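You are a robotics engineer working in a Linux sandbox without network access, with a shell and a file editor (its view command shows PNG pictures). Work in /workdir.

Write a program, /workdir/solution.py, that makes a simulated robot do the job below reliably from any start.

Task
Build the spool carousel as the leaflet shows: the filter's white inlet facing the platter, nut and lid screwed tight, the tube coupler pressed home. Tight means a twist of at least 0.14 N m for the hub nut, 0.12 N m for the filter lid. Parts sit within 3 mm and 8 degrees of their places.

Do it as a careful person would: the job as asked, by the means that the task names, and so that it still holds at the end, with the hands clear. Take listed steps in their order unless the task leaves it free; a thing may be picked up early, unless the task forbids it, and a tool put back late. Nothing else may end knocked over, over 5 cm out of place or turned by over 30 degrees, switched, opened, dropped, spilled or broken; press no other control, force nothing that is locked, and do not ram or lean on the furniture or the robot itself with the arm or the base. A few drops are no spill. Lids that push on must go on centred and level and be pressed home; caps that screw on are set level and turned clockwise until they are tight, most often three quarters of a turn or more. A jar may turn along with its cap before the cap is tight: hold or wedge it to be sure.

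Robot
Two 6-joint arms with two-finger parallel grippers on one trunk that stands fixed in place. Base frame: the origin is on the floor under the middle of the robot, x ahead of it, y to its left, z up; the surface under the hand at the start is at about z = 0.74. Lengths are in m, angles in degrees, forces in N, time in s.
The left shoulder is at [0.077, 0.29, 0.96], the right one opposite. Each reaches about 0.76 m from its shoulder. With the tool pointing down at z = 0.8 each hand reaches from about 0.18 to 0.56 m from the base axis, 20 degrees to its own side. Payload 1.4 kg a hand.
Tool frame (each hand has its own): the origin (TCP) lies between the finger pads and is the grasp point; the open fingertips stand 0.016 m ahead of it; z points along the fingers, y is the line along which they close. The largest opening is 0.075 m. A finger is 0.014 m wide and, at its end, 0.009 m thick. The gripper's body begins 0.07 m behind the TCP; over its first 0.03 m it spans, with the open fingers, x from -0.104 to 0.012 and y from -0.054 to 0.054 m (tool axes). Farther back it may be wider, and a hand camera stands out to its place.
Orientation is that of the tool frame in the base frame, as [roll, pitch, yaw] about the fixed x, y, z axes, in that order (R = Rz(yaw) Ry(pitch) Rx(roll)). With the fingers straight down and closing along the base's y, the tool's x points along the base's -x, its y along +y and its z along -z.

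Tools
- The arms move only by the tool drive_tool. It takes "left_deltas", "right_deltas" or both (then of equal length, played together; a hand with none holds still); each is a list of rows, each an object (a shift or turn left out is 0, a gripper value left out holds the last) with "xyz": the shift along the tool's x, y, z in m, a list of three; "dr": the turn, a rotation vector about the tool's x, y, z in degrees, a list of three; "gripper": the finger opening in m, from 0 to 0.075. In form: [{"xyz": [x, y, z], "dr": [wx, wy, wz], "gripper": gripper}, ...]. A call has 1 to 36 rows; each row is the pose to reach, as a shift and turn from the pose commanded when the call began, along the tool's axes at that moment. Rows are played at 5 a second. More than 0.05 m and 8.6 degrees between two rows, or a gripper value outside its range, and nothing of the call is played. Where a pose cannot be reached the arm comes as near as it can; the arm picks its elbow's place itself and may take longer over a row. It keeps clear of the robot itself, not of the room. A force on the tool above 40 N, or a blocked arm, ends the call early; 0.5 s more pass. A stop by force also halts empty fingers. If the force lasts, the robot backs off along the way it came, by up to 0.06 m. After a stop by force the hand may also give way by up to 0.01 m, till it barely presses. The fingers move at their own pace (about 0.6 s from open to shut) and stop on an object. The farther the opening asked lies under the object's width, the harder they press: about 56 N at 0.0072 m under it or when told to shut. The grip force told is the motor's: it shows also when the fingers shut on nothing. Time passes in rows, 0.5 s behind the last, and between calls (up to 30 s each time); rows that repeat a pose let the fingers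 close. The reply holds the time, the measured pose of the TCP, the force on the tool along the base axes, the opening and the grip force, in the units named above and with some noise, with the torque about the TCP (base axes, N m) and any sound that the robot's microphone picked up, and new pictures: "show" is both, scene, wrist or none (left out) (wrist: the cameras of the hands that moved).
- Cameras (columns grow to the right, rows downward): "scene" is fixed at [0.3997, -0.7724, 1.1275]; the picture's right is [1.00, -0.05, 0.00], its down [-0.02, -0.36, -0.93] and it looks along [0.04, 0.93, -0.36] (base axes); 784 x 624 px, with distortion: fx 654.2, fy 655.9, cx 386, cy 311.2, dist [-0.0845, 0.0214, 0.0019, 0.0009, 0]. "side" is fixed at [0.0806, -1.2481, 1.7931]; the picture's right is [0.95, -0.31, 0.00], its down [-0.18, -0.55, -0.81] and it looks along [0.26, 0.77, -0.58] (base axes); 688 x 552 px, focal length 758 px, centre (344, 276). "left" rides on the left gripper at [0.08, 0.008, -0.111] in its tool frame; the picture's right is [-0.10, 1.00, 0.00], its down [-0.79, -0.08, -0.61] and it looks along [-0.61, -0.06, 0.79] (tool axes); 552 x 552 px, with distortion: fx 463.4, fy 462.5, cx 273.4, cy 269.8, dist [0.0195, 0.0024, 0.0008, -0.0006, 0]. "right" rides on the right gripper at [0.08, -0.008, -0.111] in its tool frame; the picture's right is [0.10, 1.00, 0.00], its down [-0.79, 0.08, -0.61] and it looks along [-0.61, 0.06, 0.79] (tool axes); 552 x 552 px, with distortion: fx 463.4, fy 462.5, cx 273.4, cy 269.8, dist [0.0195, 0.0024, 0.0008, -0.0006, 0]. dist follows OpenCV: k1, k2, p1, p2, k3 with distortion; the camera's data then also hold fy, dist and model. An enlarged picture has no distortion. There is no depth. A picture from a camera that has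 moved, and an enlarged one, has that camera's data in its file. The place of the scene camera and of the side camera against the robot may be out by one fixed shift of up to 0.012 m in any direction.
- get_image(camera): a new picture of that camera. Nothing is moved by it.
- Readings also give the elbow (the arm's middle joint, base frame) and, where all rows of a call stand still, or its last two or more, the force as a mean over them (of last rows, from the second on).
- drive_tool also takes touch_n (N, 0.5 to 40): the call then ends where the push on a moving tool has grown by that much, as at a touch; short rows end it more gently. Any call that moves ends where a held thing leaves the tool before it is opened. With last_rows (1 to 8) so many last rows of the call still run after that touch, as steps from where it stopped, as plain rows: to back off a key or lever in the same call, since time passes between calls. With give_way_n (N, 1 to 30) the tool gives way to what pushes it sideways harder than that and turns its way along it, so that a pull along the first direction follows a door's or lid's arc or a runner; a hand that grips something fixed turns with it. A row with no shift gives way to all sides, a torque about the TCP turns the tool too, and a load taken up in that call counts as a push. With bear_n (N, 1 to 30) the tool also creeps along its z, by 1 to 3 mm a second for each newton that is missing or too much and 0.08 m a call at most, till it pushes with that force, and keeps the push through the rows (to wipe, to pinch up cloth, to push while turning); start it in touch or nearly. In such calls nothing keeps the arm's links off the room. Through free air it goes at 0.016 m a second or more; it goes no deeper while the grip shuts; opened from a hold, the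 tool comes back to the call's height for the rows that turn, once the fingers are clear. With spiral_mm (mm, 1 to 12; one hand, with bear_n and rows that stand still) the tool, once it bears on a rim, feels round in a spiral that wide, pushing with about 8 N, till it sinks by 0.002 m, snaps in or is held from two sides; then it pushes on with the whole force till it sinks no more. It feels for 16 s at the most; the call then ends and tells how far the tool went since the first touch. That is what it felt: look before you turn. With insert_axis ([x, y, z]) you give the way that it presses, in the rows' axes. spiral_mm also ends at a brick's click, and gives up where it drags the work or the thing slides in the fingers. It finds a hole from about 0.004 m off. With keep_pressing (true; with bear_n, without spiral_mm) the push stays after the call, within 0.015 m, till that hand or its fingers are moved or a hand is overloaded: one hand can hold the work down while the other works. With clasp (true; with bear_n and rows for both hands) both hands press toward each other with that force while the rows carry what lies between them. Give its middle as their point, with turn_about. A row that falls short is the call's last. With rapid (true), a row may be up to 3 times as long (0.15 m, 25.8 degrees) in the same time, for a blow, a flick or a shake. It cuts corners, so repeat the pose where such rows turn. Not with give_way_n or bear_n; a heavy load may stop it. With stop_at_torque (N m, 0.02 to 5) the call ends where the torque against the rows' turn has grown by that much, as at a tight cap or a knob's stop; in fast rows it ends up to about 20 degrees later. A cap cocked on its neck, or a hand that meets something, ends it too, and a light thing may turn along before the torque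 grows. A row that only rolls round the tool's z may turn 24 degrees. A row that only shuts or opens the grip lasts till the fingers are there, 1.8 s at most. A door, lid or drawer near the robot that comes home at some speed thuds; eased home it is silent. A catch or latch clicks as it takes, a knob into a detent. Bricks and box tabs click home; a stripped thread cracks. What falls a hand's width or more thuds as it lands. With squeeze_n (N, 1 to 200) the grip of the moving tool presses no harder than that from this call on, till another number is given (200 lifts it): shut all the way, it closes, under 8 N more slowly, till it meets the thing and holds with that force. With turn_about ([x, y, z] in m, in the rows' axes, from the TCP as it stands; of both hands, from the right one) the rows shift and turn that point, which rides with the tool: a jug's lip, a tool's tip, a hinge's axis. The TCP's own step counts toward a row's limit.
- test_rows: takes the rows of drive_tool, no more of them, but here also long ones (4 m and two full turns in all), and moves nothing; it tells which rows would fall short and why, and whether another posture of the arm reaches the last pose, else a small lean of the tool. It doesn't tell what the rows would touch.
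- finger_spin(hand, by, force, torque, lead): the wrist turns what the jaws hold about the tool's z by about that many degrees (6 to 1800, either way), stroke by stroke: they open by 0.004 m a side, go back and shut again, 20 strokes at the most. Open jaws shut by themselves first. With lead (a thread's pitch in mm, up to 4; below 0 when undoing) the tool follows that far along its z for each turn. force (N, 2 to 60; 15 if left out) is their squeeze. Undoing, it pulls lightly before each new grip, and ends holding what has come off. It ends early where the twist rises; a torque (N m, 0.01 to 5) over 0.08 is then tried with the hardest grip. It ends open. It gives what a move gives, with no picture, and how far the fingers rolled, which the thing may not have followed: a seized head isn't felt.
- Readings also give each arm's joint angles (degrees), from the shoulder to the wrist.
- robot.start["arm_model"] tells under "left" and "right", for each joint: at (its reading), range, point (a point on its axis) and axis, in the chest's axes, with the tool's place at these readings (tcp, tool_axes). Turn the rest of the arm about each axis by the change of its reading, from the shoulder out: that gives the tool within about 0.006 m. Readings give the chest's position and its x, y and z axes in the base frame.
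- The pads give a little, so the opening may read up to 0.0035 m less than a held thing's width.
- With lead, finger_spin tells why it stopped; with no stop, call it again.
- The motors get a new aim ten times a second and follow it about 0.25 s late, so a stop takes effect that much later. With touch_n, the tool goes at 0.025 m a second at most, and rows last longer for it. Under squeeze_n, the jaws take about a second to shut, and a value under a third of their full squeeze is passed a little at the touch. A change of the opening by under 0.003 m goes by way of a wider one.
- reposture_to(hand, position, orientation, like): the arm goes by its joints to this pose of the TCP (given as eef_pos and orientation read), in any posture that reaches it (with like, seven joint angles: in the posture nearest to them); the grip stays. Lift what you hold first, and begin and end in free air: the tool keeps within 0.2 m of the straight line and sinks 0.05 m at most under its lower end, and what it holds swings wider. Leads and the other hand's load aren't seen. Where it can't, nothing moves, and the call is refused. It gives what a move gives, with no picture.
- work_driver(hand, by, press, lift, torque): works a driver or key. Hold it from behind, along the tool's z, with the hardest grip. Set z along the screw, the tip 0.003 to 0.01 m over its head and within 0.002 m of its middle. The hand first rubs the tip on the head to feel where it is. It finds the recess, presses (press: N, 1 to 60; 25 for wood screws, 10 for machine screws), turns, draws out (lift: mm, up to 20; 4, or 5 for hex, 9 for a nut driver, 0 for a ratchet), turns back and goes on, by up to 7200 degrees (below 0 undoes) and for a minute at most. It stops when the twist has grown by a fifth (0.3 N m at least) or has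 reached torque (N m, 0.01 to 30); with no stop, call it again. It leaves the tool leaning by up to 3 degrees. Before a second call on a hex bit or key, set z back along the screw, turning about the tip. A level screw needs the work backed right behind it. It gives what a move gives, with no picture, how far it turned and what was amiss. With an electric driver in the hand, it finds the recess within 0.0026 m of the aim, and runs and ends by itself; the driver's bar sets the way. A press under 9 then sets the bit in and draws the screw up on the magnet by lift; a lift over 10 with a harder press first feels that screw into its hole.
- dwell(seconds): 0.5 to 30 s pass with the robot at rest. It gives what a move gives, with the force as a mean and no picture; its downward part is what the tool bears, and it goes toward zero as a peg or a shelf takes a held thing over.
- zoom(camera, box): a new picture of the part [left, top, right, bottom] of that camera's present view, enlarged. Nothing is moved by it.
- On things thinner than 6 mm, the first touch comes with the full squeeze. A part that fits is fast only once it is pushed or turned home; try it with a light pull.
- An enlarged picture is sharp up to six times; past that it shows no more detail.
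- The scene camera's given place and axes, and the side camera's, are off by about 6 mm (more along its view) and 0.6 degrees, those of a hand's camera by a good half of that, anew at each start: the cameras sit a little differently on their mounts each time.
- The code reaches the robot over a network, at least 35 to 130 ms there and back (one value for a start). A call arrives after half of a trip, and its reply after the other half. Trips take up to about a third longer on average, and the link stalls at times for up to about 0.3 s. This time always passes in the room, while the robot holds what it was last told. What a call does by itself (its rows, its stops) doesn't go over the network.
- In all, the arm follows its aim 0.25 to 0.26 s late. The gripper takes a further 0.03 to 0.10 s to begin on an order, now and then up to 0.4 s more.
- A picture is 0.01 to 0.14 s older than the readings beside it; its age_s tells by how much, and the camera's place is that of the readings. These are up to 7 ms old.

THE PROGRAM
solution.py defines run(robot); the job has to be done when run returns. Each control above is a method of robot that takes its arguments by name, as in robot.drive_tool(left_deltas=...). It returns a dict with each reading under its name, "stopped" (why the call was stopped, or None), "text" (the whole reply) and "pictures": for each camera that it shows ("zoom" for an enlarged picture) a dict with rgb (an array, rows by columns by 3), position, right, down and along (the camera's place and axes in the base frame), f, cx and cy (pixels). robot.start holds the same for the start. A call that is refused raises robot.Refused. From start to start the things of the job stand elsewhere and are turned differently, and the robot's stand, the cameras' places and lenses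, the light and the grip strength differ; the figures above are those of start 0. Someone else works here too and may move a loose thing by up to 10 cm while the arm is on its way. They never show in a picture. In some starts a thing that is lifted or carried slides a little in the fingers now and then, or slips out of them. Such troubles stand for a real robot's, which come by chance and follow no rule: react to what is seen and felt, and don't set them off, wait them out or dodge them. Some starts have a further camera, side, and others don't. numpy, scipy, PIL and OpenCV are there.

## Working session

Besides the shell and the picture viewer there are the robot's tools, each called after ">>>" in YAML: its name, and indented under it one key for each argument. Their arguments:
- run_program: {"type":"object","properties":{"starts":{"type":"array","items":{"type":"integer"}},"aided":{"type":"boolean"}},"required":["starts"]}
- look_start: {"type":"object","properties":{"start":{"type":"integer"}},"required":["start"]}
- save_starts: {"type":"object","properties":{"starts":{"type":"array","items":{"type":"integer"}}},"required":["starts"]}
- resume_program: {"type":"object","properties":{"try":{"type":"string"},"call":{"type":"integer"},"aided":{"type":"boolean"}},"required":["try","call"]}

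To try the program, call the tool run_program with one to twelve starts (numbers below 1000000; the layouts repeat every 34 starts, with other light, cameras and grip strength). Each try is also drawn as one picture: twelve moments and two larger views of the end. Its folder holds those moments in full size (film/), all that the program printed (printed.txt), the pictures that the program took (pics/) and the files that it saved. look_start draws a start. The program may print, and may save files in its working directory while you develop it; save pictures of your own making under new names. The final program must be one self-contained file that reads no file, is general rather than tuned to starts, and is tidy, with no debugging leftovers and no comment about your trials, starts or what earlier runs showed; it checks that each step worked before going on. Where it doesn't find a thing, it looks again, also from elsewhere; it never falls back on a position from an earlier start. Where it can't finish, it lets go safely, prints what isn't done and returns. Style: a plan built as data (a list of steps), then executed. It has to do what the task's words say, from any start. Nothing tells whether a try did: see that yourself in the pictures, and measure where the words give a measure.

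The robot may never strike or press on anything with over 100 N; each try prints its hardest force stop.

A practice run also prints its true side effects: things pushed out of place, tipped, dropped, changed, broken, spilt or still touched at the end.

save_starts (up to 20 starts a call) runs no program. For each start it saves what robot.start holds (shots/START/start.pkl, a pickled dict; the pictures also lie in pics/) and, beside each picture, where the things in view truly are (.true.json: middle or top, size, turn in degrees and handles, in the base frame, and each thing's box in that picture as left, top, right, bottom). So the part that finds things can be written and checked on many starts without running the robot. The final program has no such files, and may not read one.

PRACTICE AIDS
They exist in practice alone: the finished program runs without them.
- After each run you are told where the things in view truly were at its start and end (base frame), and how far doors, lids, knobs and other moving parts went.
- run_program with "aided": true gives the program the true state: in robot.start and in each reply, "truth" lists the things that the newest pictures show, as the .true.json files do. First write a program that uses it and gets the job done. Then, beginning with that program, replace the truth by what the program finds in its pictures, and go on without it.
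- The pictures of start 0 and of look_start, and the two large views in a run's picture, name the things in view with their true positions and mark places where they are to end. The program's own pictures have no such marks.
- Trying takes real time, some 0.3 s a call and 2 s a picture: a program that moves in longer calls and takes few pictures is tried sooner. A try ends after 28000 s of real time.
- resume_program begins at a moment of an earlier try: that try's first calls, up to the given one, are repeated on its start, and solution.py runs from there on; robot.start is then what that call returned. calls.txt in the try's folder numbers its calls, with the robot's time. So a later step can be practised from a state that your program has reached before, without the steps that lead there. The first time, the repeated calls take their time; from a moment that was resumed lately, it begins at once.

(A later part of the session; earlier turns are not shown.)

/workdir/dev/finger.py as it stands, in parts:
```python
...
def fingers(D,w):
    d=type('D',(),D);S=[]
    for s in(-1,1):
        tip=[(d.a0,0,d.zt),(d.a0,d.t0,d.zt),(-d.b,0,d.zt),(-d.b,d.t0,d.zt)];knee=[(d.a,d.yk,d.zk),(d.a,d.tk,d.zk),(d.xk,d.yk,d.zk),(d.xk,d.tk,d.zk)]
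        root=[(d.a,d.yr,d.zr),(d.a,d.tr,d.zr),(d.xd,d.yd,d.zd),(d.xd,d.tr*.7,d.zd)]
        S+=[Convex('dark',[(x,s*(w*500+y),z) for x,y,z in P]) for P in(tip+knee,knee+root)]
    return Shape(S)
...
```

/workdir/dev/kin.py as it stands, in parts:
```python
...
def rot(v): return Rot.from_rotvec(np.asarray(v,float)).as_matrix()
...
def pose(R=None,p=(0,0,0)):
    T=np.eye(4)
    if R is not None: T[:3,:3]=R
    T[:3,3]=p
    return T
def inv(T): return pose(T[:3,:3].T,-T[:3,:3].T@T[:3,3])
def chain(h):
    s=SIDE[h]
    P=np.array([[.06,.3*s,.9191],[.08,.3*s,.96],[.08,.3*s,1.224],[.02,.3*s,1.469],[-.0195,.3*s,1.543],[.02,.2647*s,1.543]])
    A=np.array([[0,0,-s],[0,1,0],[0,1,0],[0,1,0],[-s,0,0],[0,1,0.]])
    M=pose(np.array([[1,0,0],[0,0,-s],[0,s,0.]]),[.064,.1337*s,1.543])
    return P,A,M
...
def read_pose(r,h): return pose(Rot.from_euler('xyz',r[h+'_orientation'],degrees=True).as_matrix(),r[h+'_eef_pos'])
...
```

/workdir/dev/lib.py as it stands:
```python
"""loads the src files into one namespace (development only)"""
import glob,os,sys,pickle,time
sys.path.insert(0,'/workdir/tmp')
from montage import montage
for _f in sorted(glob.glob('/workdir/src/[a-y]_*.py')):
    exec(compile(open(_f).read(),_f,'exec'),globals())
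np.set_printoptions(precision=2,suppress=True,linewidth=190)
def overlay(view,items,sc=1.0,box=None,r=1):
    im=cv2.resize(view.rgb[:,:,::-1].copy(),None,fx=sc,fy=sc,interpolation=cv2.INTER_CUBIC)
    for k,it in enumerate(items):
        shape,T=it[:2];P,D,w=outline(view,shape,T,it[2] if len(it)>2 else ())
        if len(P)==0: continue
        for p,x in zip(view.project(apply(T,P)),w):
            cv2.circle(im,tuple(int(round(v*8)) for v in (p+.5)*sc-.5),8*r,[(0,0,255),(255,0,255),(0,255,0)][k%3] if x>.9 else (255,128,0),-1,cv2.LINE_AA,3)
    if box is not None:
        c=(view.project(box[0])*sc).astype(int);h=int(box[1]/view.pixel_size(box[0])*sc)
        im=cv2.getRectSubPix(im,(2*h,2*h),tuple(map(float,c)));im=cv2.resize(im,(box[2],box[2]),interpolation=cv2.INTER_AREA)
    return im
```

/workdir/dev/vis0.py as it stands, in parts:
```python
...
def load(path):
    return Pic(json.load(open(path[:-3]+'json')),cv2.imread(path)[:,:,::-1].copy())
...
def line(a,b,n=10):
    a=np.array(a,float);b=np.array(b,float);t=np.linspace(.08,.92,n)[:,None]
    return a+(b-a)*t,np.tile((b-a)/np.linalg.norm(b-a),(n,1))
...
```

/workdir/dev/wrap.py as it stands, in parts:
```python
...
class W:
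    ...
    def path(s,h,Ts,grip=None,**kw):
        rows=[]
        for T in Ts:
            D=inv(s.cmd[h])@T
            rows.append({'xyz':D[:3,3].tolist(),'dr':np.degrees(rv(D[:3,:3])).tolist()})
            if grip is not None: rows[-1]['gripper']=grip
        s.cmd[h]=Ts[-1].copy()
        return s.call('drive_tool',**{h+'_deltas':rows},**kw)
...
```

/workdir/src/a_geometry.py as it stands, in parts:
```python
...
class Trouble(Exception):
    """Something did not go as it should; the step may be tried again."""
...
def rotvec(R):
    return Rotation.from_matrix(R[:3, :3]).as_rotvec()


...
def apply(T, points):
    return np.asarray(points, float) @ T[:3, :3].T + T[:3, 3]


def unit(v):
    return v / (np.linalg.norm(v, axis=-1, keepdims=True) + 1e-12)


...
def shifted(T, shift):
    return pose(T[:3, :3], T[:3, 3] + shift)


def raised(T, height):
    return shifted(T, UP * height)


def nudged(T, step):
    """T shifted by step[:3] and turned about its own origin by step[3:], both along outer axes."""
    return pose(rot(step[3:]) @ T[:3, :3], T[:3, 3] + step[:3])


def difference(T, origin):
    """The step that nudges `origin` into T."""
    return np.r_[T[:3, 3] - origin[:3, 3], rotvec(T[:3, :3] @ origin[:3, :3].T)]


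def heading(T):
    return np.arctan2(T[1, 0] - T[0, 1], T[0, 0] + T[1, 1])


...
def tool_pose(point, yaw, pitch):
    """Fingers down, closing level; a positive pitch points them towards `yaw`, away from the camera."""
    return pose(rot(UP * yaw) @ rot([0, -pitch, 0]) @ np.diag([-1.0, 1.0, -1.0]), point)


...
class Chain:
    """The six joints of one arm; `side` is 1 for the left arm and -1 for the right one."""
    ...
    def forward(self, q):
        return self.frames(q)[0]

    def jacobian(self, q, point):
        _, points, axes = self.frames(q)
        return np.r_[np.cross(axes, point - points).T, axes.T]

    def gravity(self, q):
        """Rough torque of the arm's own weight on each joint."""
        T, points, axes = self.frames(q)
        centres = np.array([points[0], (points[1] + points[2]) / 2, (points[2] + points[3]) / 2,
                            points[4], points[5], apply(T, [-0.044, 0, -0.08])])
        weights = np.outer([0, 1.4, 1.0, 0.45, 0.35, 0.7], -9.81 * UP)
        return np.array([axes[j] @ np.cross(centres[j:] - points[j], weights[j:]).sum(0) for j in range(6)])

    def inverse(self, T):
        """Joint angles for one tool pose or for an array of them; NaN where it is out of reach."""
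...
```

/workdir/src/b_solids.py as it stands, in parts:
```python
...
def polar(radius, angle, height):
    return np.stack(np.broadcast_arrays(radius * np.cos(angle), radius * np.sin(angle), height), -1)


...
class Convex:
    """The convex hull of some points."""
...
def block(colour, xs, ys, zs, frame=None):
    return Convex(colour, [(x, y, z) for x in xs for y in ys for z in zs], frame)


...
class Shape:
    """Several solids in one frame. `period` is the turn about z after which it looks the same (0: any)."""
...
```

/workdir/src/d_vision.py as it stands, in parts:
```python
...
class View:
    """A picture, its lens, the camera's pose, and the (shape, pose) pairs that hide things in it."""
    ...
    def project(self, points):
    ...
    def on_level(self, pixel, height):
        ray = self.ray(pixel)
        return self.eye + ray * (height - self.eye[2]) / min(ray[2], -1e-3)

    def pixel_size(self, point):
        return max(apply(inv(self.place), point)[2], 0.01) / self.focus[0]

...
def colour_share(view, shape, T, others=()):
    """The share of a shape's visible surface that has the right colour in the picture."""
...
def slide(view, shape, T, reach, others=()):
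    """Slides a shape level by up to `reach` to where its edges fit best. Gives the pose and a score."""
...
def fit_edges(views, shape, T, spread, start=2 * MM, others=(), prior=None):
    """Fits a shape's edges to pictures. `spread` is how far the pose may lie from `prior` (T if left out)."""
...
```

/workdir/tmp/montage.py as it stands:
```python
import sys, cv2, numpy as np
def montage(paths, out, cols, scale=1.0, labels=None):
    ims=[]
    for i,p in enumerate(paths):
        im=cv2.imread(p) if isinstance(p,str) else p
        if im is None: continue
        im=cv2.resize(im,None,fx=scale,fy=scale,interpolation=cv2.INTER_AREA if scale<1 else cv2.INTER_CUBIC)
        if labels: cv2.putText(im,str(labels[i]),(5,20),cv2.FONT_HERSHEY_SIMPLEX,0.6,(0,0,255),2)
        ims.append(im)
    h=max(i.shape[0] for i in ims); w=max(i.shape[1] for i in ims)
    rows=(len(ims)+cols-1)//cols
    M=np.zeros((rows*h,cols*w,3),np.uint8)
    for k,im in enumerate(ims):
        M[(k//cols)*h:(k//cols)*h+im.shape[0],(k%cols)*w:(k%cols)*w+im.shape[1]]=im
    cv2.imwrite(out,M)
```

View /workdir/tmp/a.png

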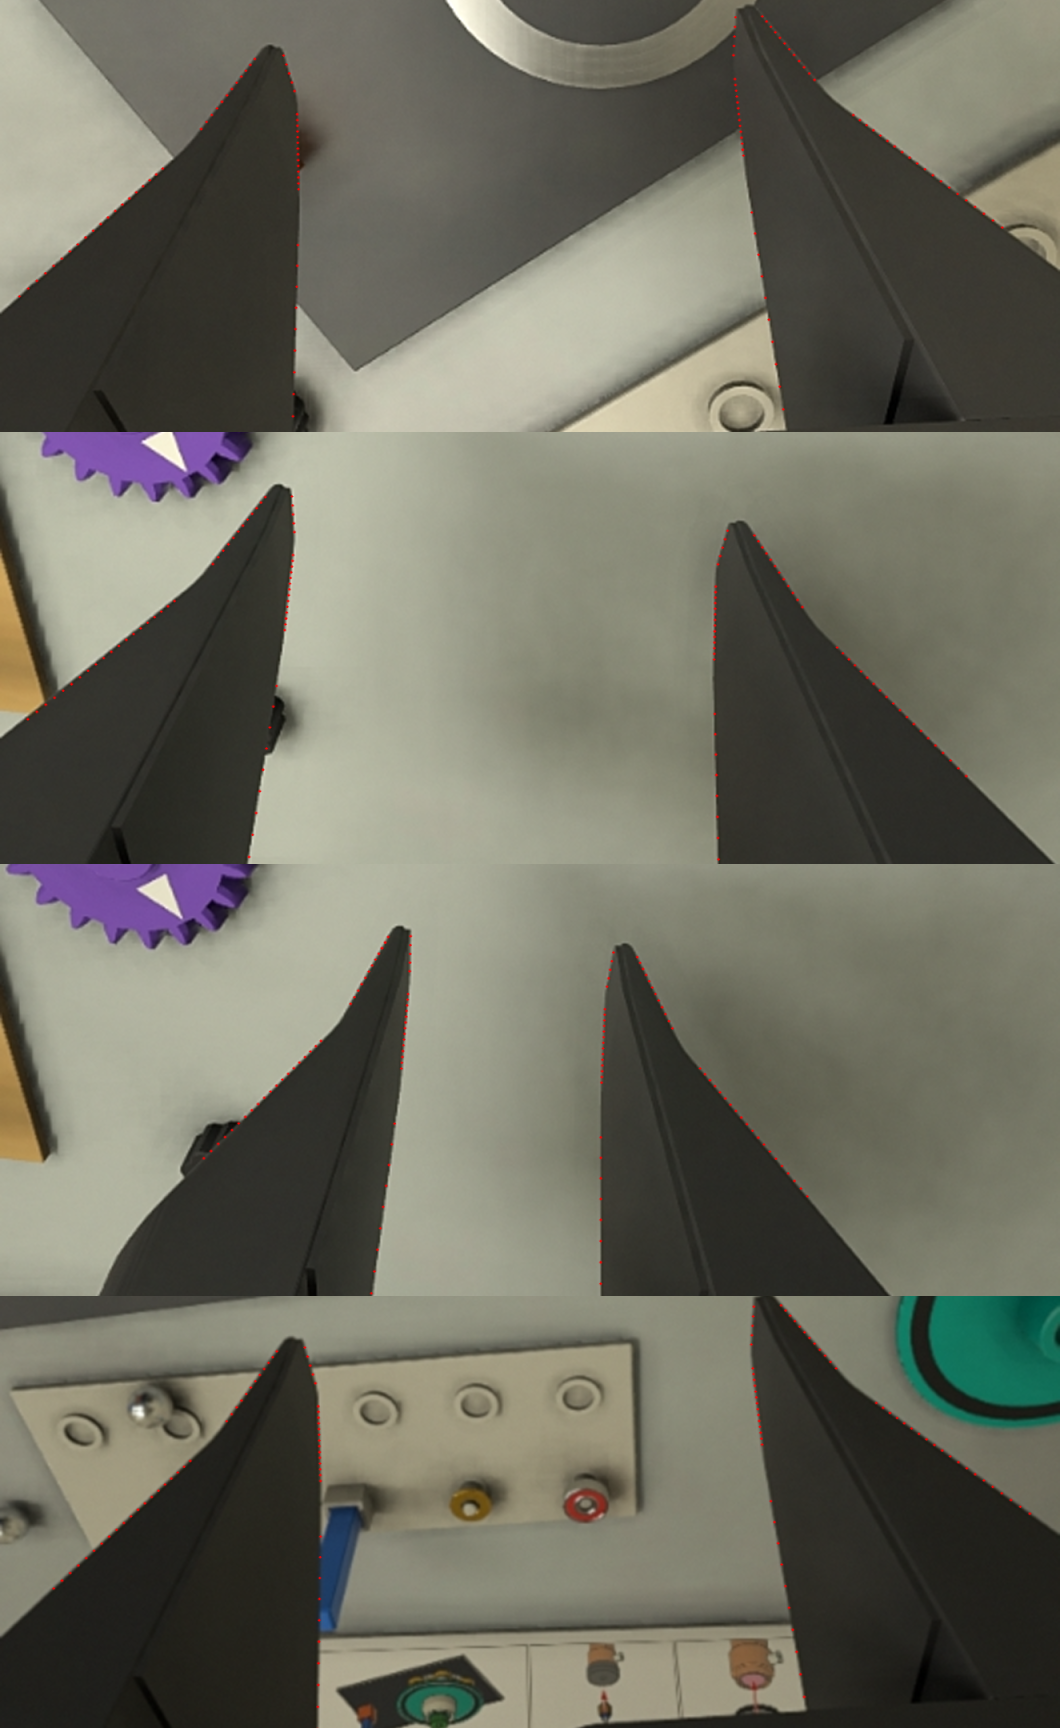

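```bash
cd /workdir && df -h . | tail -1; ls runs/009_start10/pics | head -8; head -c 1500 runs/009_start10/calls.txt; python3 - <<'E'
import pickle,sys
sys.path.insert(0,'dev')
from lib import *
L=pickle.load(open('runs/009_start10/log.pkl','rb'))
e=L[-1][2];print({k:v for k,v in e.items() if k not in('pictures','text')});print(e['text']);print({k:v for k,v in e['pictures']['left'].items() if k!='rgb'})
L=pickle.load(open('runs/006_start10/log.pkl','rb'))
print({k:v for k,v in L[61][2]['pictures']['left'].items() if k!='rgb'});print({k:v for k,v in L[62][2]['pictures']['zoom'].items() if k!='rgb'},L[62][1])
import kin
# lag statistics after long moves
for run in('005_start0','006_start10'):
  L=pickle.load(open(f'runs/{run}/log.pkl','rb'))
  for h,s in(('left',1),('right',-1)):
    c=Chain(s);prev=None;R=[]
    for e in L:
        if e[0]!='drive_tool' or h+'_deltas' not in e[1] or e[2]['stopped']: continue
        rows=e[1][h+'_deltas'];C=e[3][h];q=c.inverse(kin.read_pose(e[2],h));qc=c.inverse(C)
        P=[pose(rot(np.radians(r['dr'])),r['xyz']) for r in rows];C0=C@inv(P[-1]);Q=np.array([c.inverse(C0)]+[c.inverse(C0@p) for p in P])
        d=np.diff(Q,axis=0);k=np.where(abs(d).max(1)>1e-5)[0]
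        if len(k)<2: continue
        R.append(np.r_[qc-q,d[k[-1]],Q[-1]-Q[0],c.gravity(q)*DEG]/DEG)
    R=np.array(R)
    for j in range(6):
        m=(abs(R[:,12+j])>3)&(np.sign(R[:,6+j])==np.sign(R[:,12+j]))&(abs(R[:,6+j])>.5);sg=np.sign(R[m,6+j]);y=R[m,j]
        if m.sum()>5: print(run,h,j+1,m.sum(),'plus %.2f(%.2f) minus %.2f(%.2f)'%(y[sg>0].mean(),y[sg>0].std(),y[sg<0].mean(),y[sg<0].std()),'fit',np.linalg.lstsq(np.c_[sg,sg*abs(R[m,18+j]),sg*0+1,R[m,18+j]],y,rcond=1e-3)[0],'g %.1f..%.1f'%(R[m,18+j].min(),R[m,18+j].max()))
E
```

```text
/dev/vda        252G  2.5G   79G   3% /
000_left.json
000_left.png
000_right.json
000_right.png
000_scene.json
000_scene.png
000_side.json
000_side.png
1 1.3 s reposture_to
2 2.7 s reposture_to
3 4.7 s drive_tool
4 4.9 s zoom
5 8.8 s drive_tool
6 8.9 s zoom
7 11.0 s drive_tool
8 11.1 s zoom
9 13.8 s drive_tool
10 14.9 s drive_tool
11 16.5 s drive_tool
12 18.4 s drive_tool
13 20.3 s drive_tool
14 22.1 s drive_tool
15 24.0 s drive_tool
16 25.1 s drive_tool
17 26.7 s drive_tool
18 28.4 s drive_tool
19 30.0 s drive_tool
20 31.7 s drive_tool
21 33.3 s drive_tool
22 35.0 s drive_tool
23 36.6 s drive_tool
24 38.3 s drive_tool
25 40.1 s drive_tool
26 41.8 s drive_tool
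27 43.4 s drive_tool
28 45.1 s drive_tool
29 46.9 s drive_tool
30 48.5 s drive_tool
31 50.2 s drive_tool
32 52.5 s drive_tool
33 54.1 s drive_tool
34 55.8 s drive_tool
35 57.5 s drive_tool
36 59.1 s drive_tool
37 60.8 s drive_tool
38 62.5 s drive_tool
39 64.1 s drive_tool
40 65.8 s drive_tool
41 67.5 s drive_tool
42 69.1 s drive_tool
43 70.8 s drive_tool
44 72.5 s drive_tool
{'stopped': None, 't': 72.5, 'left_eef_pos': [0.3294, 0.0893, 0.8685], 'left_orientation': [179.4, -0.8, 150.3], 'left_wrist_force': [-0.6, 1.0, 0.4], 'left_mean force': [-0.48, 1.29, -0.06], 'left_torque': [-0.05, 0.05, -0.01], 'left_grip_width': 0.0752, 'left_gripper_force': 0.0, 'left_joint angles': [37.3, 29.6, 0.0, 93.0, 58.2, 90.5, 7.6], 'left_elbow': [0.1817, 0.2083, 1.1883], 'right_eef_pos': [0.3984, -0.3303, 0.895], 'right_orientation': [-179.9, 9.4, -179.8], 'right_wrist_force': [-0.2, 0.3, -2.5], 'right_mean force': [0.21, -0.25, -1.61], 'right_torque': [-0.03, 0.0, 0.02], 'right_grip_width': 0.075, 'right_gripper_force': 0.0, 'right_joint angles': [-4.8, 18.1, 0.0, 102.1, 50.4, 89.3, -4.9], 'right_elbow': [0.1632, -0.3099, 1.2112], "left joints allow a turn about the tool's z of": [130.0, -110.0], 'chest position': [0.0, 0.0, 0.9599], 'chest axes': [[1.0, 0.0, 0.0], [0.0, 1.0, 0.0], [0.0, 0.0, 1.0]]}
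t: 72.5
left_eef_pos: [0.3294, 0.0893, 0.8685]
left_orientation: [179.4, -0.8, 150.3]
left_wrist_force: [-0.6, 1.0, 0.4]
left_mean force: [-0.48, 1.29, -0.06]
left_torque: [-0.05, 0.05, -0.01]
left_grip_width: 0.0752
left_gripper_force: 0.0
left_joint angles: [37.3, 29.6, 0.0, 93.0, 58.2, 90.5, 7.6]
left_elbow: [0.1817, 0.2083, 1.1883]
right_eef_pos: [0.3984, -0.3303, 0.895]
right_orientation: [-179.9, 9.4, -179.8]
right_wrist_force: [-0.2, 0.3, -2.5]
right_mean force: [0.21, -0.25, -1.61]
right_torque: [-0.03, 0.0, 0.02]
right_grip_width: 0.075
right_gripper_force: 0.0
right_joint angles: [-4.8, 18.1, 0.0, 102.1, 50.4, 89.3, -4.9]
right_elbow: [0.1632, -0.3099, 1.2112]
left joints allow a turn about the tool's z of: [130.0, -110.0]
chest position: [0.0, 0.0, 0.9599]
chest axes: [[1.0, 0.0, 0.0], [0.0, 1.0, 0.0], [0.0, 0.0, 1.0]]
{'position': array([0.26, 0.13, 0.98]), 'right': array([0.58, 0.82, 0.01]), 'down': array([ 0.65, -0.47,  0.6 ]), 'along': array([ 0.49, -0.34, -0.8 ]), 'f': 463.4, 'cx': 273.4, 'cy': 269.8, 'fy': 462.5, 'dist': array([ 0.02,  0.  ,  0.  , -0.  ,  0.  ]), 'model': 'radial', 'age_s': 0.034}
{'position': array([0.25, 0.37, 0.96]), 'right': array([-0.2 ,  0.98, -0.02]), 'down': array([0.9 , 0.19, 0.4 ]), 'along': array([ 0.39,  0.06, -0.92]), 'f': 463.4, 'cx': 273.4, 'cy': 269.8, 'fy': 462.5, 'dist': array([ 0.02,  0.  ,  0.  , -0.  ,  0.  ]), 'model': 'radial', 'age_s': 0.023}
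{'position': array([0.25, 0.37, 0.96]), 'right': array([-0.2 ,  0.98, -0.02]), 'down': array([0.9 , 0.19, 0.4 ]), 'along': array([ 0.39,  0.06, -0.92]), 'f': 758.3, 'cx': 279.6, 'cy': 425.4, 'age_s': 0.019} {'camera': 'left', 'box': [102, 9, 440, 347], 'tag': 'cage'}
005_start0 left 1 9 plus 0.31(0.02) minus -0.18(0.05) fit [0.25 0.   0.07 0.  ] g 0.0..0.0
005_start0 left 2 10 plus 0.88(0.40) minus -0.71(0.22) fit [-5.53  0.61 -5.45  0.53] g 8.2..10.7
005_start0 left 3 10 plus 0.19(0.37) minus -1.20(0.71) fit [ 20.71  -3.87 -17.98   3.38] g 5.0..5.7
005_start0 left 4 11 plus 0.64(0.48) minus -0.28(0.17) fit [ 0.06  1.99 -0.28  2.11] g 0.1..0.9
005_start0 left 6 11 plus 0.45(0.10) minus -0.33(0.19) fit [ 0.39 -0.    0.06 -0.  ] g -0.0..0.0
005_start0 right 2 9 plus 1.05(0.41) minus -1.08(0.17) fit [ 1.56 -0.04  1.32 -0.12] g 10.8..12.7
005_start0 right 3 11 plus 0.56(0.17) minus -0.90(0.91) fit [ 5.06 -0.82 -2.48  0.44] g 5.0..5.7
005_start0 right 4 8 plus 0.53(0.68) minus -0.43(0.15) fit [-0.22  3.22 -0.88  3.71] g 0.1..0.9
005_start0 right 5 6 plus 0.52(0.12) minus -0.46(0.08) fit [0.37 2.88 0.05 1.31] g -0.1..0.2
005_start0 right 6 8 plus 0.56(0.07) minus -0.35(0.17) fit [ 0.46 -0.    0.11 -0.  ] g -0.0..0.0
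006_start10 left 1 12 plus -0.90(1.59) minus -0.94(1.15) fit [ 0.02  0.   -0.92  0.  ] g 0.0..0.0
006_start10 left 2 45 plus 0.02(1.28) minus -1.55(1.38) fit [ 0.7   0.   -1.29  0.07] g 2.2..12.4
006_start10 left 3 46 plus 0.16(1.46) minus -1.32(2.23) fit [ 0.5   0.05 -0.8   0.05] g 3.9..5.5
006_start10 left 4 45 plus 0.40(1.55) minus -1.21(0.96) fit [ 0.82 -0.3   0.01 -1.08] g -0.4..0.9
006_start10 left 5 14 plus 1.99(1.04) minus 0.00(0.49) fit [-0.15 42.49  0.13 38.39] g -0.1..0.2
006_start10 left 6 29 plus 2.93(1.93) minus 1.93(1.70) fit [ 0.5   0.    2.43 -0.  ] g -0.0..0.0
006_start10 right 1 11 plus 3.49(5.21) minus 4.01(5.44) fit [-0.26  0.    3.75  0.  ] g 0.0..0.0
006_start10 right 2 54 plus -6.33(5.41) minus -8.33(5.84) fit [-0.31  0.19 -6.53 -0.12] g 2.3..11.7
006_start10 right 3 54 plus 3.48(4.20) minus 2.49(4.01) fit [ 2.35 -0.41  7.8  -1.06] g 3.6..5.4
006_start10 right 4 51 plus -1.12(1.86) minus -2.39(1.88) fit [ 0.56  0.47 -1.95  0.9 ] g -0.6..0.9
006_start10 right 5 15 plus 1.34(1.71) minus -2.19(1.84) fit [ 0.7  43.15  0.47 44.82] g -0.1..0.2
006_start10 right 6 21 plus -5.85(6.58) minus -9.69(7.93) fit [ 1.92  0.   -7.77 -0.  ] g -0.0..0.0
```

```bash
cd /workdir/src && cat > e_arm.py <<'E'


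# ---------------------------------------------------------------------------------------------
# The hand and the arm
# ---------------------------------------------------------------------------------------------

WIDE_OPEN = 0.075
SHELF = Shape([block('dark', (-400, 135), (-700, 700), (780, 865))])


class Hand:
    """The gripper at some opening: the outline of its fingers, and what it hides from its camera."""

    OUTLINES = ([(6.04, 2.62, 16), (6.12, 7.34, -11.05), (6.33, 20.92, -44)],
                [(5.5, 0, 16), (-4.86, 0, 16), (-17.55, 0.05, 2.18), (-47.5, 2.08, -31)])
    PIECES = ([(x, y, z) for xs, ys, z in (((-5.5, 6.5), (-0.5, 3.6), 17), ((-31, 6.7), (-0.5, 8.2), -11))
               for x in xs for y in ys],
              [(x, y, z) for xs, ys, z in (((-31, 6.7), (-0.5, 8.2), -10), ((-100, 7), (2, 31), -62))
               for x in xs for y in ys])
    BODY = block('dark', (-110, 13), (-80, 80), (-120, -56))
    middle = np.zeros(3)

    def __init__(self, opening):
        self.half = opening / 2 / MM
        self.solids = [self.BODY] + [Convex('dark', finger) for piece in self.PIECES for finger in self.pair(piece)]

    def pair(self, points):
        return [(np.array(points) + [0, self.half, 0]) * [1, side, 1] for side in (-1, 1)]

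    def edges(self, eye):
        lines = [(a * MM, b * MM) for o in self.OUTLINES for line in self.pair(o) for a, b in zip(line, line[1:])]
        points = np.vstack([a + np.outer(np.linspace(0.15, 0.85, 12), b - a) for a, b in lines])
        return points, np.repeat([unit(b - a) for a, b in lines], 12, 0), np.ones(len(points))

    def blocks(self, points, eye):
        return np.any([solid.blocks(points, eye) for solid in self.solids], 0)


class Arm:
    """One arm. The poses it takes and gives are true ones; its calibration relates them to the motors'."""

    STIFFNESS = np.array([80.0, 80.0, 80.0, 10.0, 10.0, 10.0])
    FRICTION = np.array([0.22, 0.7, 0.65, 0.42, 0.38, 0.33]) * DEG
    FLEX = np.array([0, 0.03, 0.08, 0.35, 0.35, 0]) * DEG
    PLAY = np.array([0.1, 0, 0, 0, 0.06, 0.06]) * DEG

    def __init__(self, robot, name, side):
        self.robot, self.name, self.chain = robot, name, Chain(side)
        self.offsets, self.flex, self.play = np.zeros(6), self.FLEX, self.PLAY
        self.mount, self.white = np.eye(4), np.ones(3)
        self.lags = np.array([-self.FRICTION, self.FRICTION])
        self.slack = np.zeros(6)
        self.q = None
        self.take(robot.start)
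        self.aim = self.chain.forward(self.q)
        self.goal = self.pose
        self.lens = View(robot.start['pictures'][name])
        self.told_camera = inv(self.aim) @ self.lens.told

    # Readings and calibration

    def take(self, reply):
        self.reply = reply
        turn = Rotation.from_euler('xyz', self.reading('orientation'), degrees=True).as_matrix()
        q = self.chain.inverse(pose(turn, self.reading('eef_pos')))
        if np.isnan(q).any():
            q = self.reading('joint angles')[[0, 1, 3, 4, 5, 6]] * DEG
        if self.q is not None:
            self.slack = np.clip(self.slack + (q - self.q) / (0.15 * DEG), -1, 1)
        self.q = q
        self.width = float(self.reading('grip_width'))

    def reading(self, name):
        return np.array(self.reply[f'{self.name}_{name}'], float)

    def deviation(self, q, slack):
        return self.offsets + self.flex * self.chain.gravity(q) - self.play * slack

    @property
    def pose(self):
        return self.chain.forward(self.q + self.deviation(self.q, self.slack))

    @property
    def camera(self):
        """The camera's pose in the tool's frame."""
        return self.mount @ self.told_camera

    def motors(self, T):
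        """The motor angles that put the tool at a true pose, with the play in the middle."""
        q = self.chain.inverse(T)
        if np.isnan(q).any():
            raise Trouble(f'the {self.name} arm cannot reach that far')
        return q - self.deviation(q - self.offsets, 0)

    def room(self, T):
        q = self.chain.inverse(T)
        return np.minimum(Chain.room(q), Chain.room(q - self.offsets))

    # Pictures

    def view(self, picture, q, slack, opening):
        tool = self.chain.forward(q + self.deviation(q, slack))
        view = View(picture, blockers=[(Hand(opening), tool), (SHELF, np.eye(4))], white=self.white)
        view.place = tool @ self.mount @ inv(self.chain.forward(q)) @ view.told
        view.tool, view.source = tool, (picture, q, slack, opening)
        return view

    def look(self):
        """A fresh picture from the hand's camera."""
        reply = self.reply
        if self.name not in reply.get('pictures', {}):
            reply = self.robot.get_image(camera=self.name)
        self.reply = dict(self.reply, pictures={})
        return self.view(reply['pictures'][self.name], self.q, self.slack, self.width)

    def zoom(self, point, radius):
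        """An enlarged picture of what lies within `radius` of a point."""
        self.lens.place = self.pose @ self.camera
        size = self.lens.size
        half = int(np.clip(radius / self.lens.pixel_size(point), size.min() / 8, size.min() / 2 - 1))
        u, v = np.clip(self.lens.project(point), half, size - half).astype(int).tolist()
        reply = self.robot.zoom(camera=self.name, box=[u - half, v - half, u + half, v + half])
        return self.view(reply['pictures']['zoom'], self.q, self.slack, self.width)

    # Motion

    def drive(self, qs, grip=None, show=False, **options):
        """Commands motor angles, one set a row; steps that are too long for a row are divided."""
        aims, last = [], self.aim
        for q in qs:
            step = difference(self.chain.forward(q), last)
            count = int(max(np.linalg.norm(step[:3]) / 0.048, np.linalg.norm(step[3:]) / (8.3 * DEG))) + 1
            aims += [nudged(last, step * (k + 1) / count) for k in range(count)]
            last = aims[-1]
        for first in range(0, len(aims), 36):
            batch = aims[first:first + 36]
            deltas = [inv(self.aim) @ aim for aim in batch]
            rows = [{'xyz': d[:3, 3].tolist(), 'dr': (rotvec(d) / DEG).tolist()} for d in deltas]
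            if grip is not None:
                rows[0]['gripper'] = float(np.clip(grip, 0, WIDE_OPEN))
            if show and first + 36 >= len(aims):
                options['show'] = 'wrist'
            self.take(self.robot.drive_tool(**{self.name + '_deltas': rows}, **options))
            self.aim = batch[-1]
            if self.reply['stopped']:
                self.aim = self.chain.forward(self.q)
                self.goal = self.pose
                raise Trouble(f'the {self.name} arm was stopped: {self.reply["stopped"]}')

    @property
    def command(self):
        return self.chain.inverse(self.aim)

    def anchor(self):
        """Sets the commanded pose outright, to where the arm is. Only for free air."""
        T = self.chain.forward(self.q)
        angles = Rotation.from_matrix(T[:3, :3]).as_euler('xyz', degrees=True)
        self.take(self.robot.reposture_to(hand=self.name, position=T[:3, 3].tolist(), orientation=angles.tolist()))
        self.aim, self.lags = T, np.array([-self.FRICTION, self.FRICTION])

    def lead(self, way):
        """What must be added to each motor's command to overcome friction and play, going `way` (-1 to 1)."""
        return self.lags.mean(0) + way * (self.lags[1] - self.lags[0]) / 2

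    def pushing(self, q, wrench):
        """What must be added to the motors' commands for the tool to exert a wrench."""
        return self.chain.jacobian(q, self.chain.forward(q)[:3, 3]).T @ wrench / self.STIFFNESS

    def follow(self, path, hold=0, grip=None, show=False, free=True, wrench=None, **options):
        """Moves through true poses, one a row. In free air it learns how far each joint trails."""
        start = self.q - self.play * self.slack
        qs = np.array([self.motors(T) for T in path])
        way, edge, rows = np.zeros(6), start, []
        for q in qs:
            moved = abs(q - edge) > 0.04 * DEG
            way = np.where(moved, np.sign(q - edge), way)
            edge = np.where(moved, q, edge)
            rest = np.where(way == 0, self.q, q + self.play * way)
            rows.append(rest + self.lead(way) + (0 if wrench is None else self.pushing(q, wrench)))
        self.goal = path[-1]
        self.drive(rows + rows[-1:] * hold, grip, show, **options)
        if free and hold:
            trail = np.clip(rows[-1] - self.q, -3 * DEG, 3 * DEG)
            for side, lags in zip((-1, 1), self.lags):
                lags += 0.7 * (trail - lags) * (way == side)
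            self.lags[1] = np.maximum(self.lags[1], self.lags[0] + 0.6 * self.FRICTION)

    def glide(self, T, step=0.03, **options):
        """Moves straight to a pose, at most `step` a row, easing in and out."""
        self.follow(straight(self.goal, T, step), **options)

    def error(self, T, point=(0, 0, 0)):
        """How far a point that rides with the tool is from where it would be with the tool at T."""
        return apply(self.pose, point) - apply(T, point)

    def settle(self, T, tolerance, point=(0, 0, 0), tries=5, **options):
        """Closes in on a nearby pose; height counts half."""
        for _ in range(tries):
            if np.linalg.norm(self.error(T, point) * [1, 1, 0.5]) < tolerance:
                break
            self.follow([T], hold=1, **options)
        self.goal = T

    def grip(self, opening, rows=3, **options):
        self.drive([self.command] * rows, opening, **options)


def eased(length):
    """Fractions of a way that is `length` rows long at full speed."""
    count = int(np.ceil(length * 1.3 + 0.5 * (length > 0.6))) or 1
    t = np.arange(1, count + 1) / count
    return 0.4 * t + 0.6 * t * t * (3 - 2 * t)


def straight(start, end, step):
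    change = difference(end, start)
    length = max(np.linalg.norm(change[:3]) / step, np.linalg.norm(change[3:]) / (8 * DEG))
    return [nudged(start, change * t) for t in eased(length)]
E
cat > f_calibration.py <<'E'


# ---------------------------------------------------------------------------------------------
# Calibration
# ---------------------------------------------------------------------------------------------

def balance_white(arm, views):
    """Takes the bulk of the pictures, which show mostly the table, for grey."""
    pixels = np.vstack([v.rgb[:v.size[1] // 2:8, ::8].reshape(-1, 3) for v in views]).astype(float)
    pixels = pixels[(pixels.min(1) > 0.6 * np.median(pixels)) & (pixels.max(1) < 250)]
    arm.white = np.median(pixels / pixels.mean(1, keepdims=True), 0)


def find_mount(arm, views):
    """Finds how the camera sits on the hand from the outline of the fingers in its pictures."""
    hand = Hand(np.mean([v.source[3] for v in views]))
    frames = [View(v.source[0], arm.told_camera) for v in views]
    hand.radius, best = 0.02, None
    for frame in frames:
        for depth in (-0.008, -0.004, 0, 0.004, 0.008):
            guess = slide(frame, hand, pose(p=arm.told_camera[:3, 2] * depth), 0.012)[0]
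            fit = fit_edges([frame], hand, guess, [0.01] * 3 + [0.4 * DEG] * 3, start=2.5 * MM)
            if best is None or fit.share > best.share:
                best = fit
        if best.share > 0.85:
            break
    fit = fit_edges(frames, hand, best.pose, [0.01] * 3 + [0.3 * DEG] * 3, 1.5 * MM, prior=np.eye(4))
    if fit.share < 0.5:
        raise Trouble(f'the {arm.name} camera does not show the fingers clearly')
    arm.mount = inv(fit.pose)


def calibrate(sightings, base):
    """Fits the arms' joint errors, and the base's pose on the table, to (arm, view, fit) sightings of it."""
    arms = list({arm.name: arm for arm, _, _ in sightings}.values())
    spread = np.r_[np.full(6, 2.5), [0.01, 0.05, 0.08, 0.2, 0.2, 0.01], [0.05, 0.01, 0.01, 0.03, 0.05, 0.05]] * DEG
    noise = np.diag([(0.25 * MM) ** 2] * 3 + [(0.06 * DEG) ** 2] * 3)
    facts = []
    for arm, view, fit in sightings:
        _, q, slack, _ = view.source
        weight = np.linalg.cholesky(np.linalg.inv(np.linalg.inv(fit.info + np.eye(6)) + noise)).T
        facts.append((arms.index(arm), q, arm.chain.gravity(q), slack, inv(view.tool) @ fit.pose, weight))

    def unpack(x):
        errors = x[3:].reshape(-1, 18) * spread + np.r_[np.zeros(6), Arm.FLEX, Arm.PLAY]
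        return pose(rot(UP * (heading(base) + x[2] * 0.05)), [*(base[:2, 3] + x[:2] * 0.03), TABLE]), errors

    def misses(x):
        T, errors = unpack(x)
        rows = []
        for i, q, gravity, slack, seen, weight in facts:
            offsets, flex, play = errors[i].reshape(3, 6)
            tool = arms[i].chain.forward(q + offsets + flex * gravity - play * slack)
            rows.append(weight @ difference(tool @ seen, T))
        return np.array(rows)

    x = least_squares(lambda x: np.r_[misses(x).ravel(), x], np.zeros(3 + 18 * len(arms)),
                      loss='soft_l1', f_scale=3, max_nfev=25).x
    base, errors = unpack(x)
    for arm, values in zip(arms, errors):
        arm.offsets, arm.flex, arm.play = values.reshape(3, 6)
        arm.goal = arm.pose
    return base, np.sqrt((misses(x) ** 2).mean(1))
E
cat > g_finding.py <<'E'


# ---------------------------------------------------------------------------------------------
# Finding things
# ---------------------------------------------------------------------------------------------

def blobs(view, colour, height, areas):
    """Where patches of a colour lie, taken to be at `height`, with an area in the given range (mm2)."""
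    mask = cv2.morphologyEx(view.mask(colour).astype(np.uint8), cv2.MORPH_CLOSE, np.ones((3, 3), np.uint8))
    _, _, stats, centres = cv2.connectedComponentsWithStats(mask)
    found = []
    for area, centre in zip(stats[1:, cv2.CC_STAT_AREA], centres[1:]):
        if area >= 8:
            point = view.on_level(centre, height)
            if areas[0] < area * (view.pixel_size(point) / MM) ** 2 < areas[1] and on_bench(point):
                found.append(point)
    return found


def on_bench(point):
    """Whether a point is on the part of the table that the arms work on."""
    return 0.12 < point[0] < 0.76 and abs(point[1]) < 0.58


def find_base(view, others=lambda T: ()):
    """Searches a picture for the base by its orange socket, allowing for an uncalibrated camera."""
    shape, best = SHAPES['base'], None
    loose = [0.03] * 3 + [4 * DEG] * 3
    for point in blobs(view, 'orange', TABLE + 0.016, (120, 1400)):
        guesses = [pose(rot(UP * a), [*point[:2], TABLE]) @ at(-120) for a in np.arange(0, 360, 7.5) * DEG]
        shares = [colour_share(view, shape, T, others(T)) for T in guesses]
        for i in np.argsort(shares)[::-1][:3]:
            if shares[i] > 0.55:
                T = slide(view, shape, guesses[i], 0.012, others(guesses[i]))[0]
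                for start in (10 * MM, 3 * MM):
                    fit = fit_edges([view], shape, T, loose, start, others(T))
                    T = fit.pose
                if fit.share > 0.6 and fit.seen > 120 and (best is None or fit.share > best.share):
                    best = fit
    return best
E
cat > h_room.py <<'E'


# ---------------------------------------------------------------------------------------------
# Viewpoints
# ---------------------------------------------------------------------------------------------

def bearing_of(arm, point):
    """The direction in which a point lies from an arm's shoulder."""
    return np.arctan2(*(point - arm.chain.shoulder)[1::-1])


def viewpoint(arm, point, distance, turn, pitch):
    """The tool pose from which the camera sees a point well clear of the fingers."""
    T = tool_pose((0, 0, 0), bearing_of(arm, point) + turn, pitch)
    return shifted(T, point - apply(T @ arm.camera, unit(np.array([0, -0.19, 1])) * distance))
E
cat > /workdir/dev/harness.py <<'E'
"""development-only wrapper: records every call so that a run can be replayed offline"""
import pickle,time,os,json,glob,cv2,numpy as np
class Rec:
    def __init__(s,robot):
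        s._r=robot;s.start=robot.start;s.Refused=robot.Refused;s.n=0;s.f=open('rec.pkl','wb');s.real=0;s._dump(('start',{},robot.start))
    def _dump(s,e):
        r=e[2]
        if isinstance(r,dict):
            r=dict(r);r['pictures']={k:dict(p,rgb=cv2.imencode('.png',np.asarray(p['rgb']),[cv2.IMWRITE_PNG_COMPRESSION,1])[1]) for k,p in r.get('pictures',{}).items()}
        pickle.dump((e[0],e[1],r),s.f);s.f.flush()
    def __getattr__(s,name):
        if name.startswith('_'): raise AttributeError(name)
        def call(**kw):
            t=time.time()
            try: r=getattr(s._r,name)(**kw)
            except s.Refused as e: s._dump((name,kw,str(e)));raise
            s.real+=time.time()-t;s.n+=1;s._dump((name,kw,r));return r
        return call
def read(run,pics=True):
    f=open(glob.glob(f'/workdir/runs/{run}*/rec.pkl')[0],'rb')
    while True:
        try: e=pickle.load(f)
        except EOFError: return
        if isinstance(e[2],dict) and pics:
            for p in e[2]['pictures'].values(): p['rgb']=cv2.imdecode(p['rgb'],1)
        yield e
class End(BaseException): pass
class Replay:
    class Refused(Exception): pass
    def __init__(s,run,upto=10**9,skip=0):
        s.it=read(run);s.start=next(s.it)[2];s.n=0;s.upto=upto;s.real=0
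        for _ in range(skip): e=next(s.it);s.n+=1
    def __getattr__(s,name):
        if name.startswith('_'): raise AttributeError(name)
        def call(**kw):
            e=next(s.it,None)
            if e is None or s.n>=s.upto: raise End('end')
            if e[0]!=name: raise End(f'diverged at {s.n+1}: {name} vs {e[0]}')
            if isinstance(e[2],str): raise s.Refused(e[2])
            s.n+=1;return e[2]
        return call
E
cat > /workdir/dev/exp1.py <<'E'
def sweep(arm,T,show=True):
    a,b=arm.chain.inverse(arm.goal),arm.chain.inverse(T);ch=difference(T,arm.goal)
    n=max(np.linalg.norm(ch[:3])/.045,np.linalg.norm(ch[3:])/(8*DEG))
    arm.follow([arm.chain.forward(a+(b-a)*t) for t in eased(n)],hold=2,show=show,grip=.075)
def best_view(arm,p,dist,turns,pitches,zmin=.88):
    for pitch in pitches:
        for turn in turns:
            T=viewpoint(arm,p,dist,turn*DEG,pitch*DEG)
            cam=(T@arm.camera)[:3,3]
            if arm.room(T)>6*DEG and T[2,3]>zmin and cam[0]>.17: return T
def run(robot):
    robot=Rec(robot);arms=[Arm(robot,'left',1),Arm(robot,'right',-1)];out={}
    park=lambda a:tool_pose([.25,.36*a.chain.side,1.06],0,10*DEG)
    for a in arms: a.anchor();sweep(a,park(a),False)
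    S=[];base=None
    for a in arms:
        V=[]
        for r,az in((.24,30),(.24,-15),(.27,-58),(.5,-42),(.5,-10),(.48,18)):
            p=np.r_[a.chain.shoulder[:2],TABLE]+polar(r,az*DEG*a.chain.side,0.)
            T=best_view(a,p,.36,(0,),range(-30,40,3));sweep(a,T);V.append(a.look())
        balance_white(a,V);find_mount(a,V);V=[a.view(*v.source) for v in V]
        print(a.name,'white',a.white,'mount',difference(a.mount,np.eye(4))*[1e3,1e3,1e3,57,57,57]);out[a.name+'survey']=[v.source for v in V]
        for v in V:
            f=find_base(v)
            if f: S.append((a,v,f));base=f.pose if base is None else base;print('base',f.share,f.seen,f.pose[:3,3])
        base,m=calibrate(S,base);print(m)
        for turn,pitch,d,x in((0,0,.3,40),(-45,-12,.26,20),(-70,10,.27,30),(-15,28,.3,30),(35,15,.27,30),(70,-5,.25,20),(15,-22,.23,10),(-25,5,.23,0)):
            T=best_view(a,apply(base,[x*MM,0,0]),d,(turn,turn*.7,turn*.4),(pitch,pitch+8,pitch-8),.865)
            if T is None: print('no view',turn,pitch);continue
            sweep(a,T);v=a.look();T0=slide(v,SHAPES['base'],base,.025)[0]
            f=fit_edges([v],SHAPES['base'],T0,[.02]*3+[2*DEG]*3,5*MM)
            print('cal %.2f %d'%(f.share,f.seen),difference(f.pose,base)*[1e3,1e3,1e3,57,57,57])
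            if f.share>.6: S.append((a,v,f));base,m=calibrate(S,base)
        print(m,'\noff',a.offsets/DEG,'flex',a.flex/DEG,'play',a.play/DEG,'base',base[:3,3]*1e3,heading(base)/DEG,'\nlags',a.lags/DEG)
        if a.name=='left':
            T0=best_view(a,apply(base,[.02,0,0]),.22,(0,),(10,5,0),.85);sweep(a,T0);a.look();q0=a.command;R=[]
            for j,amp in((0,1),(4,1.5),(5,1.5),(3,1.6)):
                for x in(1,.8,.6,.4,.2,0,-.3,-.1,.1,.3,.5):
                    q=q0.copy();q[j]+=x*amp*DEG;a.drive([q]*2,show=True);v=a.look();f=fit_edges([v],SHAPES['base'],base,[.02]*3+[2*DEG]*3,3*MM)
                    R.append((j,q,a.q,inv(v.tool)@f.pose,f.info,v.tool))
                a.drive([q0]*2)
            out['lash']=(R,base)
            rng=np.random.default_rng(0)
            for k in range(8):
                T=shifted(T0,rng.normal(0,[.02,.003][k%2],3)*[1,1,.3]+UP*.01);a.glide(T,hold=1);E=[a.error(T)]
                for _ in range(4): a.follow([T],hold=1);E.append(a.error(T))
                T2=raised(T,-.005);a.follow([raised(T,-.0025),T2],hold=1,free=False)
                print('servo',np.linalg.norm(np.array(E)*[1,1,.5],axis=1)*1e3,'down',a.error(T2)*1e3)
            print(a.lags/DEG)
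        out[a.name]=dict(offsets=a.offsets,flex=a.flex,play=a.play,mount=a.mount,white=a.white)
        if a.name=='right':
            out['close']=[]
            for nm,p in(('felt',(.379,-.202)),('nut',(.242,-.102)),('housing',(.234,-.168)),('lid',(.40,-.13)),('adapter',(.317,-.166))):
                for turn,pitch in((0,-15),(50,10),(-30,22),(80,25)):
                    T=best_view(a,np.r_[p,.755],.235,(turn,turn*.7),(pitch,pitch-8,pitch+8),.83)
                    if T is None: continue
                    sweep(a,T,False);out['close'].append((nm,a.zoom(np.r_[p,.755],.07 if nm=='lid' else .035).source))
        sweep(a,park(a),False)
    out['S']=[(a.name,v.source,f.pose,f.info) for a,v,f in S];out['base']=base
    pickle.dump(out,open('out.pkl','wb'))
E
cat > /workdir/dev/build.py <<'E'
"""build.py [tail.py] : development build with a tail;  build.py final : the clean single file"""
import glob,sys,re
src=''.join(open(f).read() for f in sorted(glob.glob('/workdir/src/[a-y]_*.py')))
if sys.argv[1]=='final':
    out=''.join(l for l in src.splitlines(True) if '#DEV' not in l)
else:
    out=src+"\nimport sys,pickle,time\nsys.path.insert(0,'/workdir/dev')\nfrom harness import *\nnp.set_printoptions(precision=2,suppress=True,linewidth=190)\n"+open('/workdir/dev/'+sys.argv[1]).read()
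open('/workdir/solution.py','w').write(out)
E
cd /workdir && python3 dev/build.py exp1.py && python3 - <<'E'
import sys,pickle,time
sys.path.insert(0,'/workdir')
from solution import *
class R: pass
for i in (10,3,5,20):
  r=R();r.start=pickle.load(open(f'/workdir/shots/{i}/start.pkl','rb'))
  for n,s in(('left',1),('right',-1)):
    a=Arm(r,n,s);v=a.look();t=time.time();find_mount(a,[v]);print(i,n,difference(inv(a.mount),np.eye(4))*[1e3,1e3,1e3,57,57,57],time.time()-t)
    t=time.time();f=find_base(a.view(*v.source));print('   ',f and (f.share,f.seen,f.pose[:3,3]),time.time()-t)
for r,az in((.24,30),(.24,-15),(.27,-58),(.5,-42),(.5,-10),(.48,18)):
    p=np.r_[a.chain.shoulder[:2],TABLE]+polar(r,az*DEG*a.chain.side,0.)
    T=best_view(a,p,.36,(0,),range(-30,40,3));print(p,T[:3,3],T[:3,2],a.chain.inverse(T)/DEG)
print(a.chain.inverse(tool_pose([.25,.36*a.chain.side,1.06],0,10*DEG))/DEG)
E
```

```text
10 left [ 2.41 -3.66  1.82 -0.03 -0.08  0.21] 0.2887744903564453
    None 0.6509137153625488
10 right [-6.13 -1.64  0.66  0.19 -0.23 -0.03] 0.2888600826263428
    (np.float64(0.902427751870487), np.float64(424.80000000000007), array([0.3 , 0.13, 0.75])) 1.0212428569793701
3 left [ 2.57 -0.15  3.04  0.24  0.23 -0.26] 0.29387331008911133
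    None 0.9294569492340088
3 right [-1.   -2.2   2.54  0.13  0.06 -0.39] 0.30489015579223633
    None 0.31563901901245117
5 left [ 2.66 -2.16 -1.48  0.09 -0.04  0.09] 0.29122376441955566
    None 1.063913106918335
5 right [-1.99 -0.51 -1.5   0.31  0.11  0.07] 0.23972034454345703
    None 1.4507856369018555
20 left [ 0.36  0.02  2.65 -0.03  0.24  0.14] 0.2660791873931885
    None 1.085533857345581
20 right [-0.69  1.61  4.47  0.04  0.16 -0.02] 0.24381804466247559
    None 0.8111424446105957
[ 0.27 -0.42  0.74] [ 0.23 -0.41  0.96] [-0.18  0.1  -0.98] [-31.5    5.87 106.7   79.42  90.31  -1.47]
[ 0.29 -0.24  0.74] [ 0.26 -0.25  0.96] [-0.2  -0.05 -0.98] [ 13.5    5.87 106.7   79.42  90.31  -1.47]Traceback (most recent call last):
  File "<stdin>", line 12, in <module>
TypeError: 'NoneType' object is not subscriptable
```

```bash
cd /workdir && sed -i 's/and cam\[0\]>.17: return T/and not SHELF.blocks(p[None]-[.03,0,0],cam)[0] and (cam[0]>.17 or cam[2]>.95): return T/; s/(.27,-58)/(.29,-52)/' dev/exp1.py && python3 dev/build.py exp1.py && python3 - <<'E'
import sys,pickle,time
sys.path.insert(0,'/workdir')
from solution import *
class R: pass
r=R();r.start=pickle.load(open(f'/workdir/shots/10/start.pkl','rb'));a=Arm(r,'left',1)
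for r,az in((.24,30),(.24,-15),(.29,-52),(.5,-42),(.5,-10),(.48,18)):
    p=np.r_[a.chain.shoulder[:2],TABLE]+polar(r,az*DEG*a.chain.side,0.)
    T=best_view(a,p,.36,(0,),range(-30,40,3));print(p,T[:3,3],T[:3,2],a.chain.inverse(T)/DEG)
print(a.chain.inverse(tool_pose([.25,.36*a.chain.side,1.06],0,10*DEG))/DEG)
E
```

```text
[0.27 0.42 0.74] [0.23 0.41 0.96] [-0.18 -0.1  -0.98] [-31.8    5.84 105.64  80.52  90.37  -1.76]
[0.29 0.24 0.74] [0.26 0.26 0.96] [-0.2   0.05 -0.98] [ 13.2    5.84 105.64  80.52  90.37  -1.76]
[0.24 0.07 0.74] [0.22 0.11 0.96] [-0.1   0.12 -0.99] [50.37 11.48 98.57 78.95 90.25 -1.61]
[ 0.43 -0.03  0.74] [0.37 0.03 0.95] [ 0.04 -0.04 -1.  ] [40.85 39.41 58.84 78.74 89.94 -1.14]
[0.55 0.21 0.74] [0.46 0.24 0.95] [ 0.05 -0.01 -1.  ] [ 8.85 39.41 58.84 78.74 89.94 -1.14]
[0.52 0.45 0.74] [0.43 0.43 0.95] [ 0.05  0.02 -1.  ] [-19.2   33.73  68.07  75.19  89.94  -1.2 ]
[-16.36 -12.3   96.02  86.68  87.2  -16.12]
```

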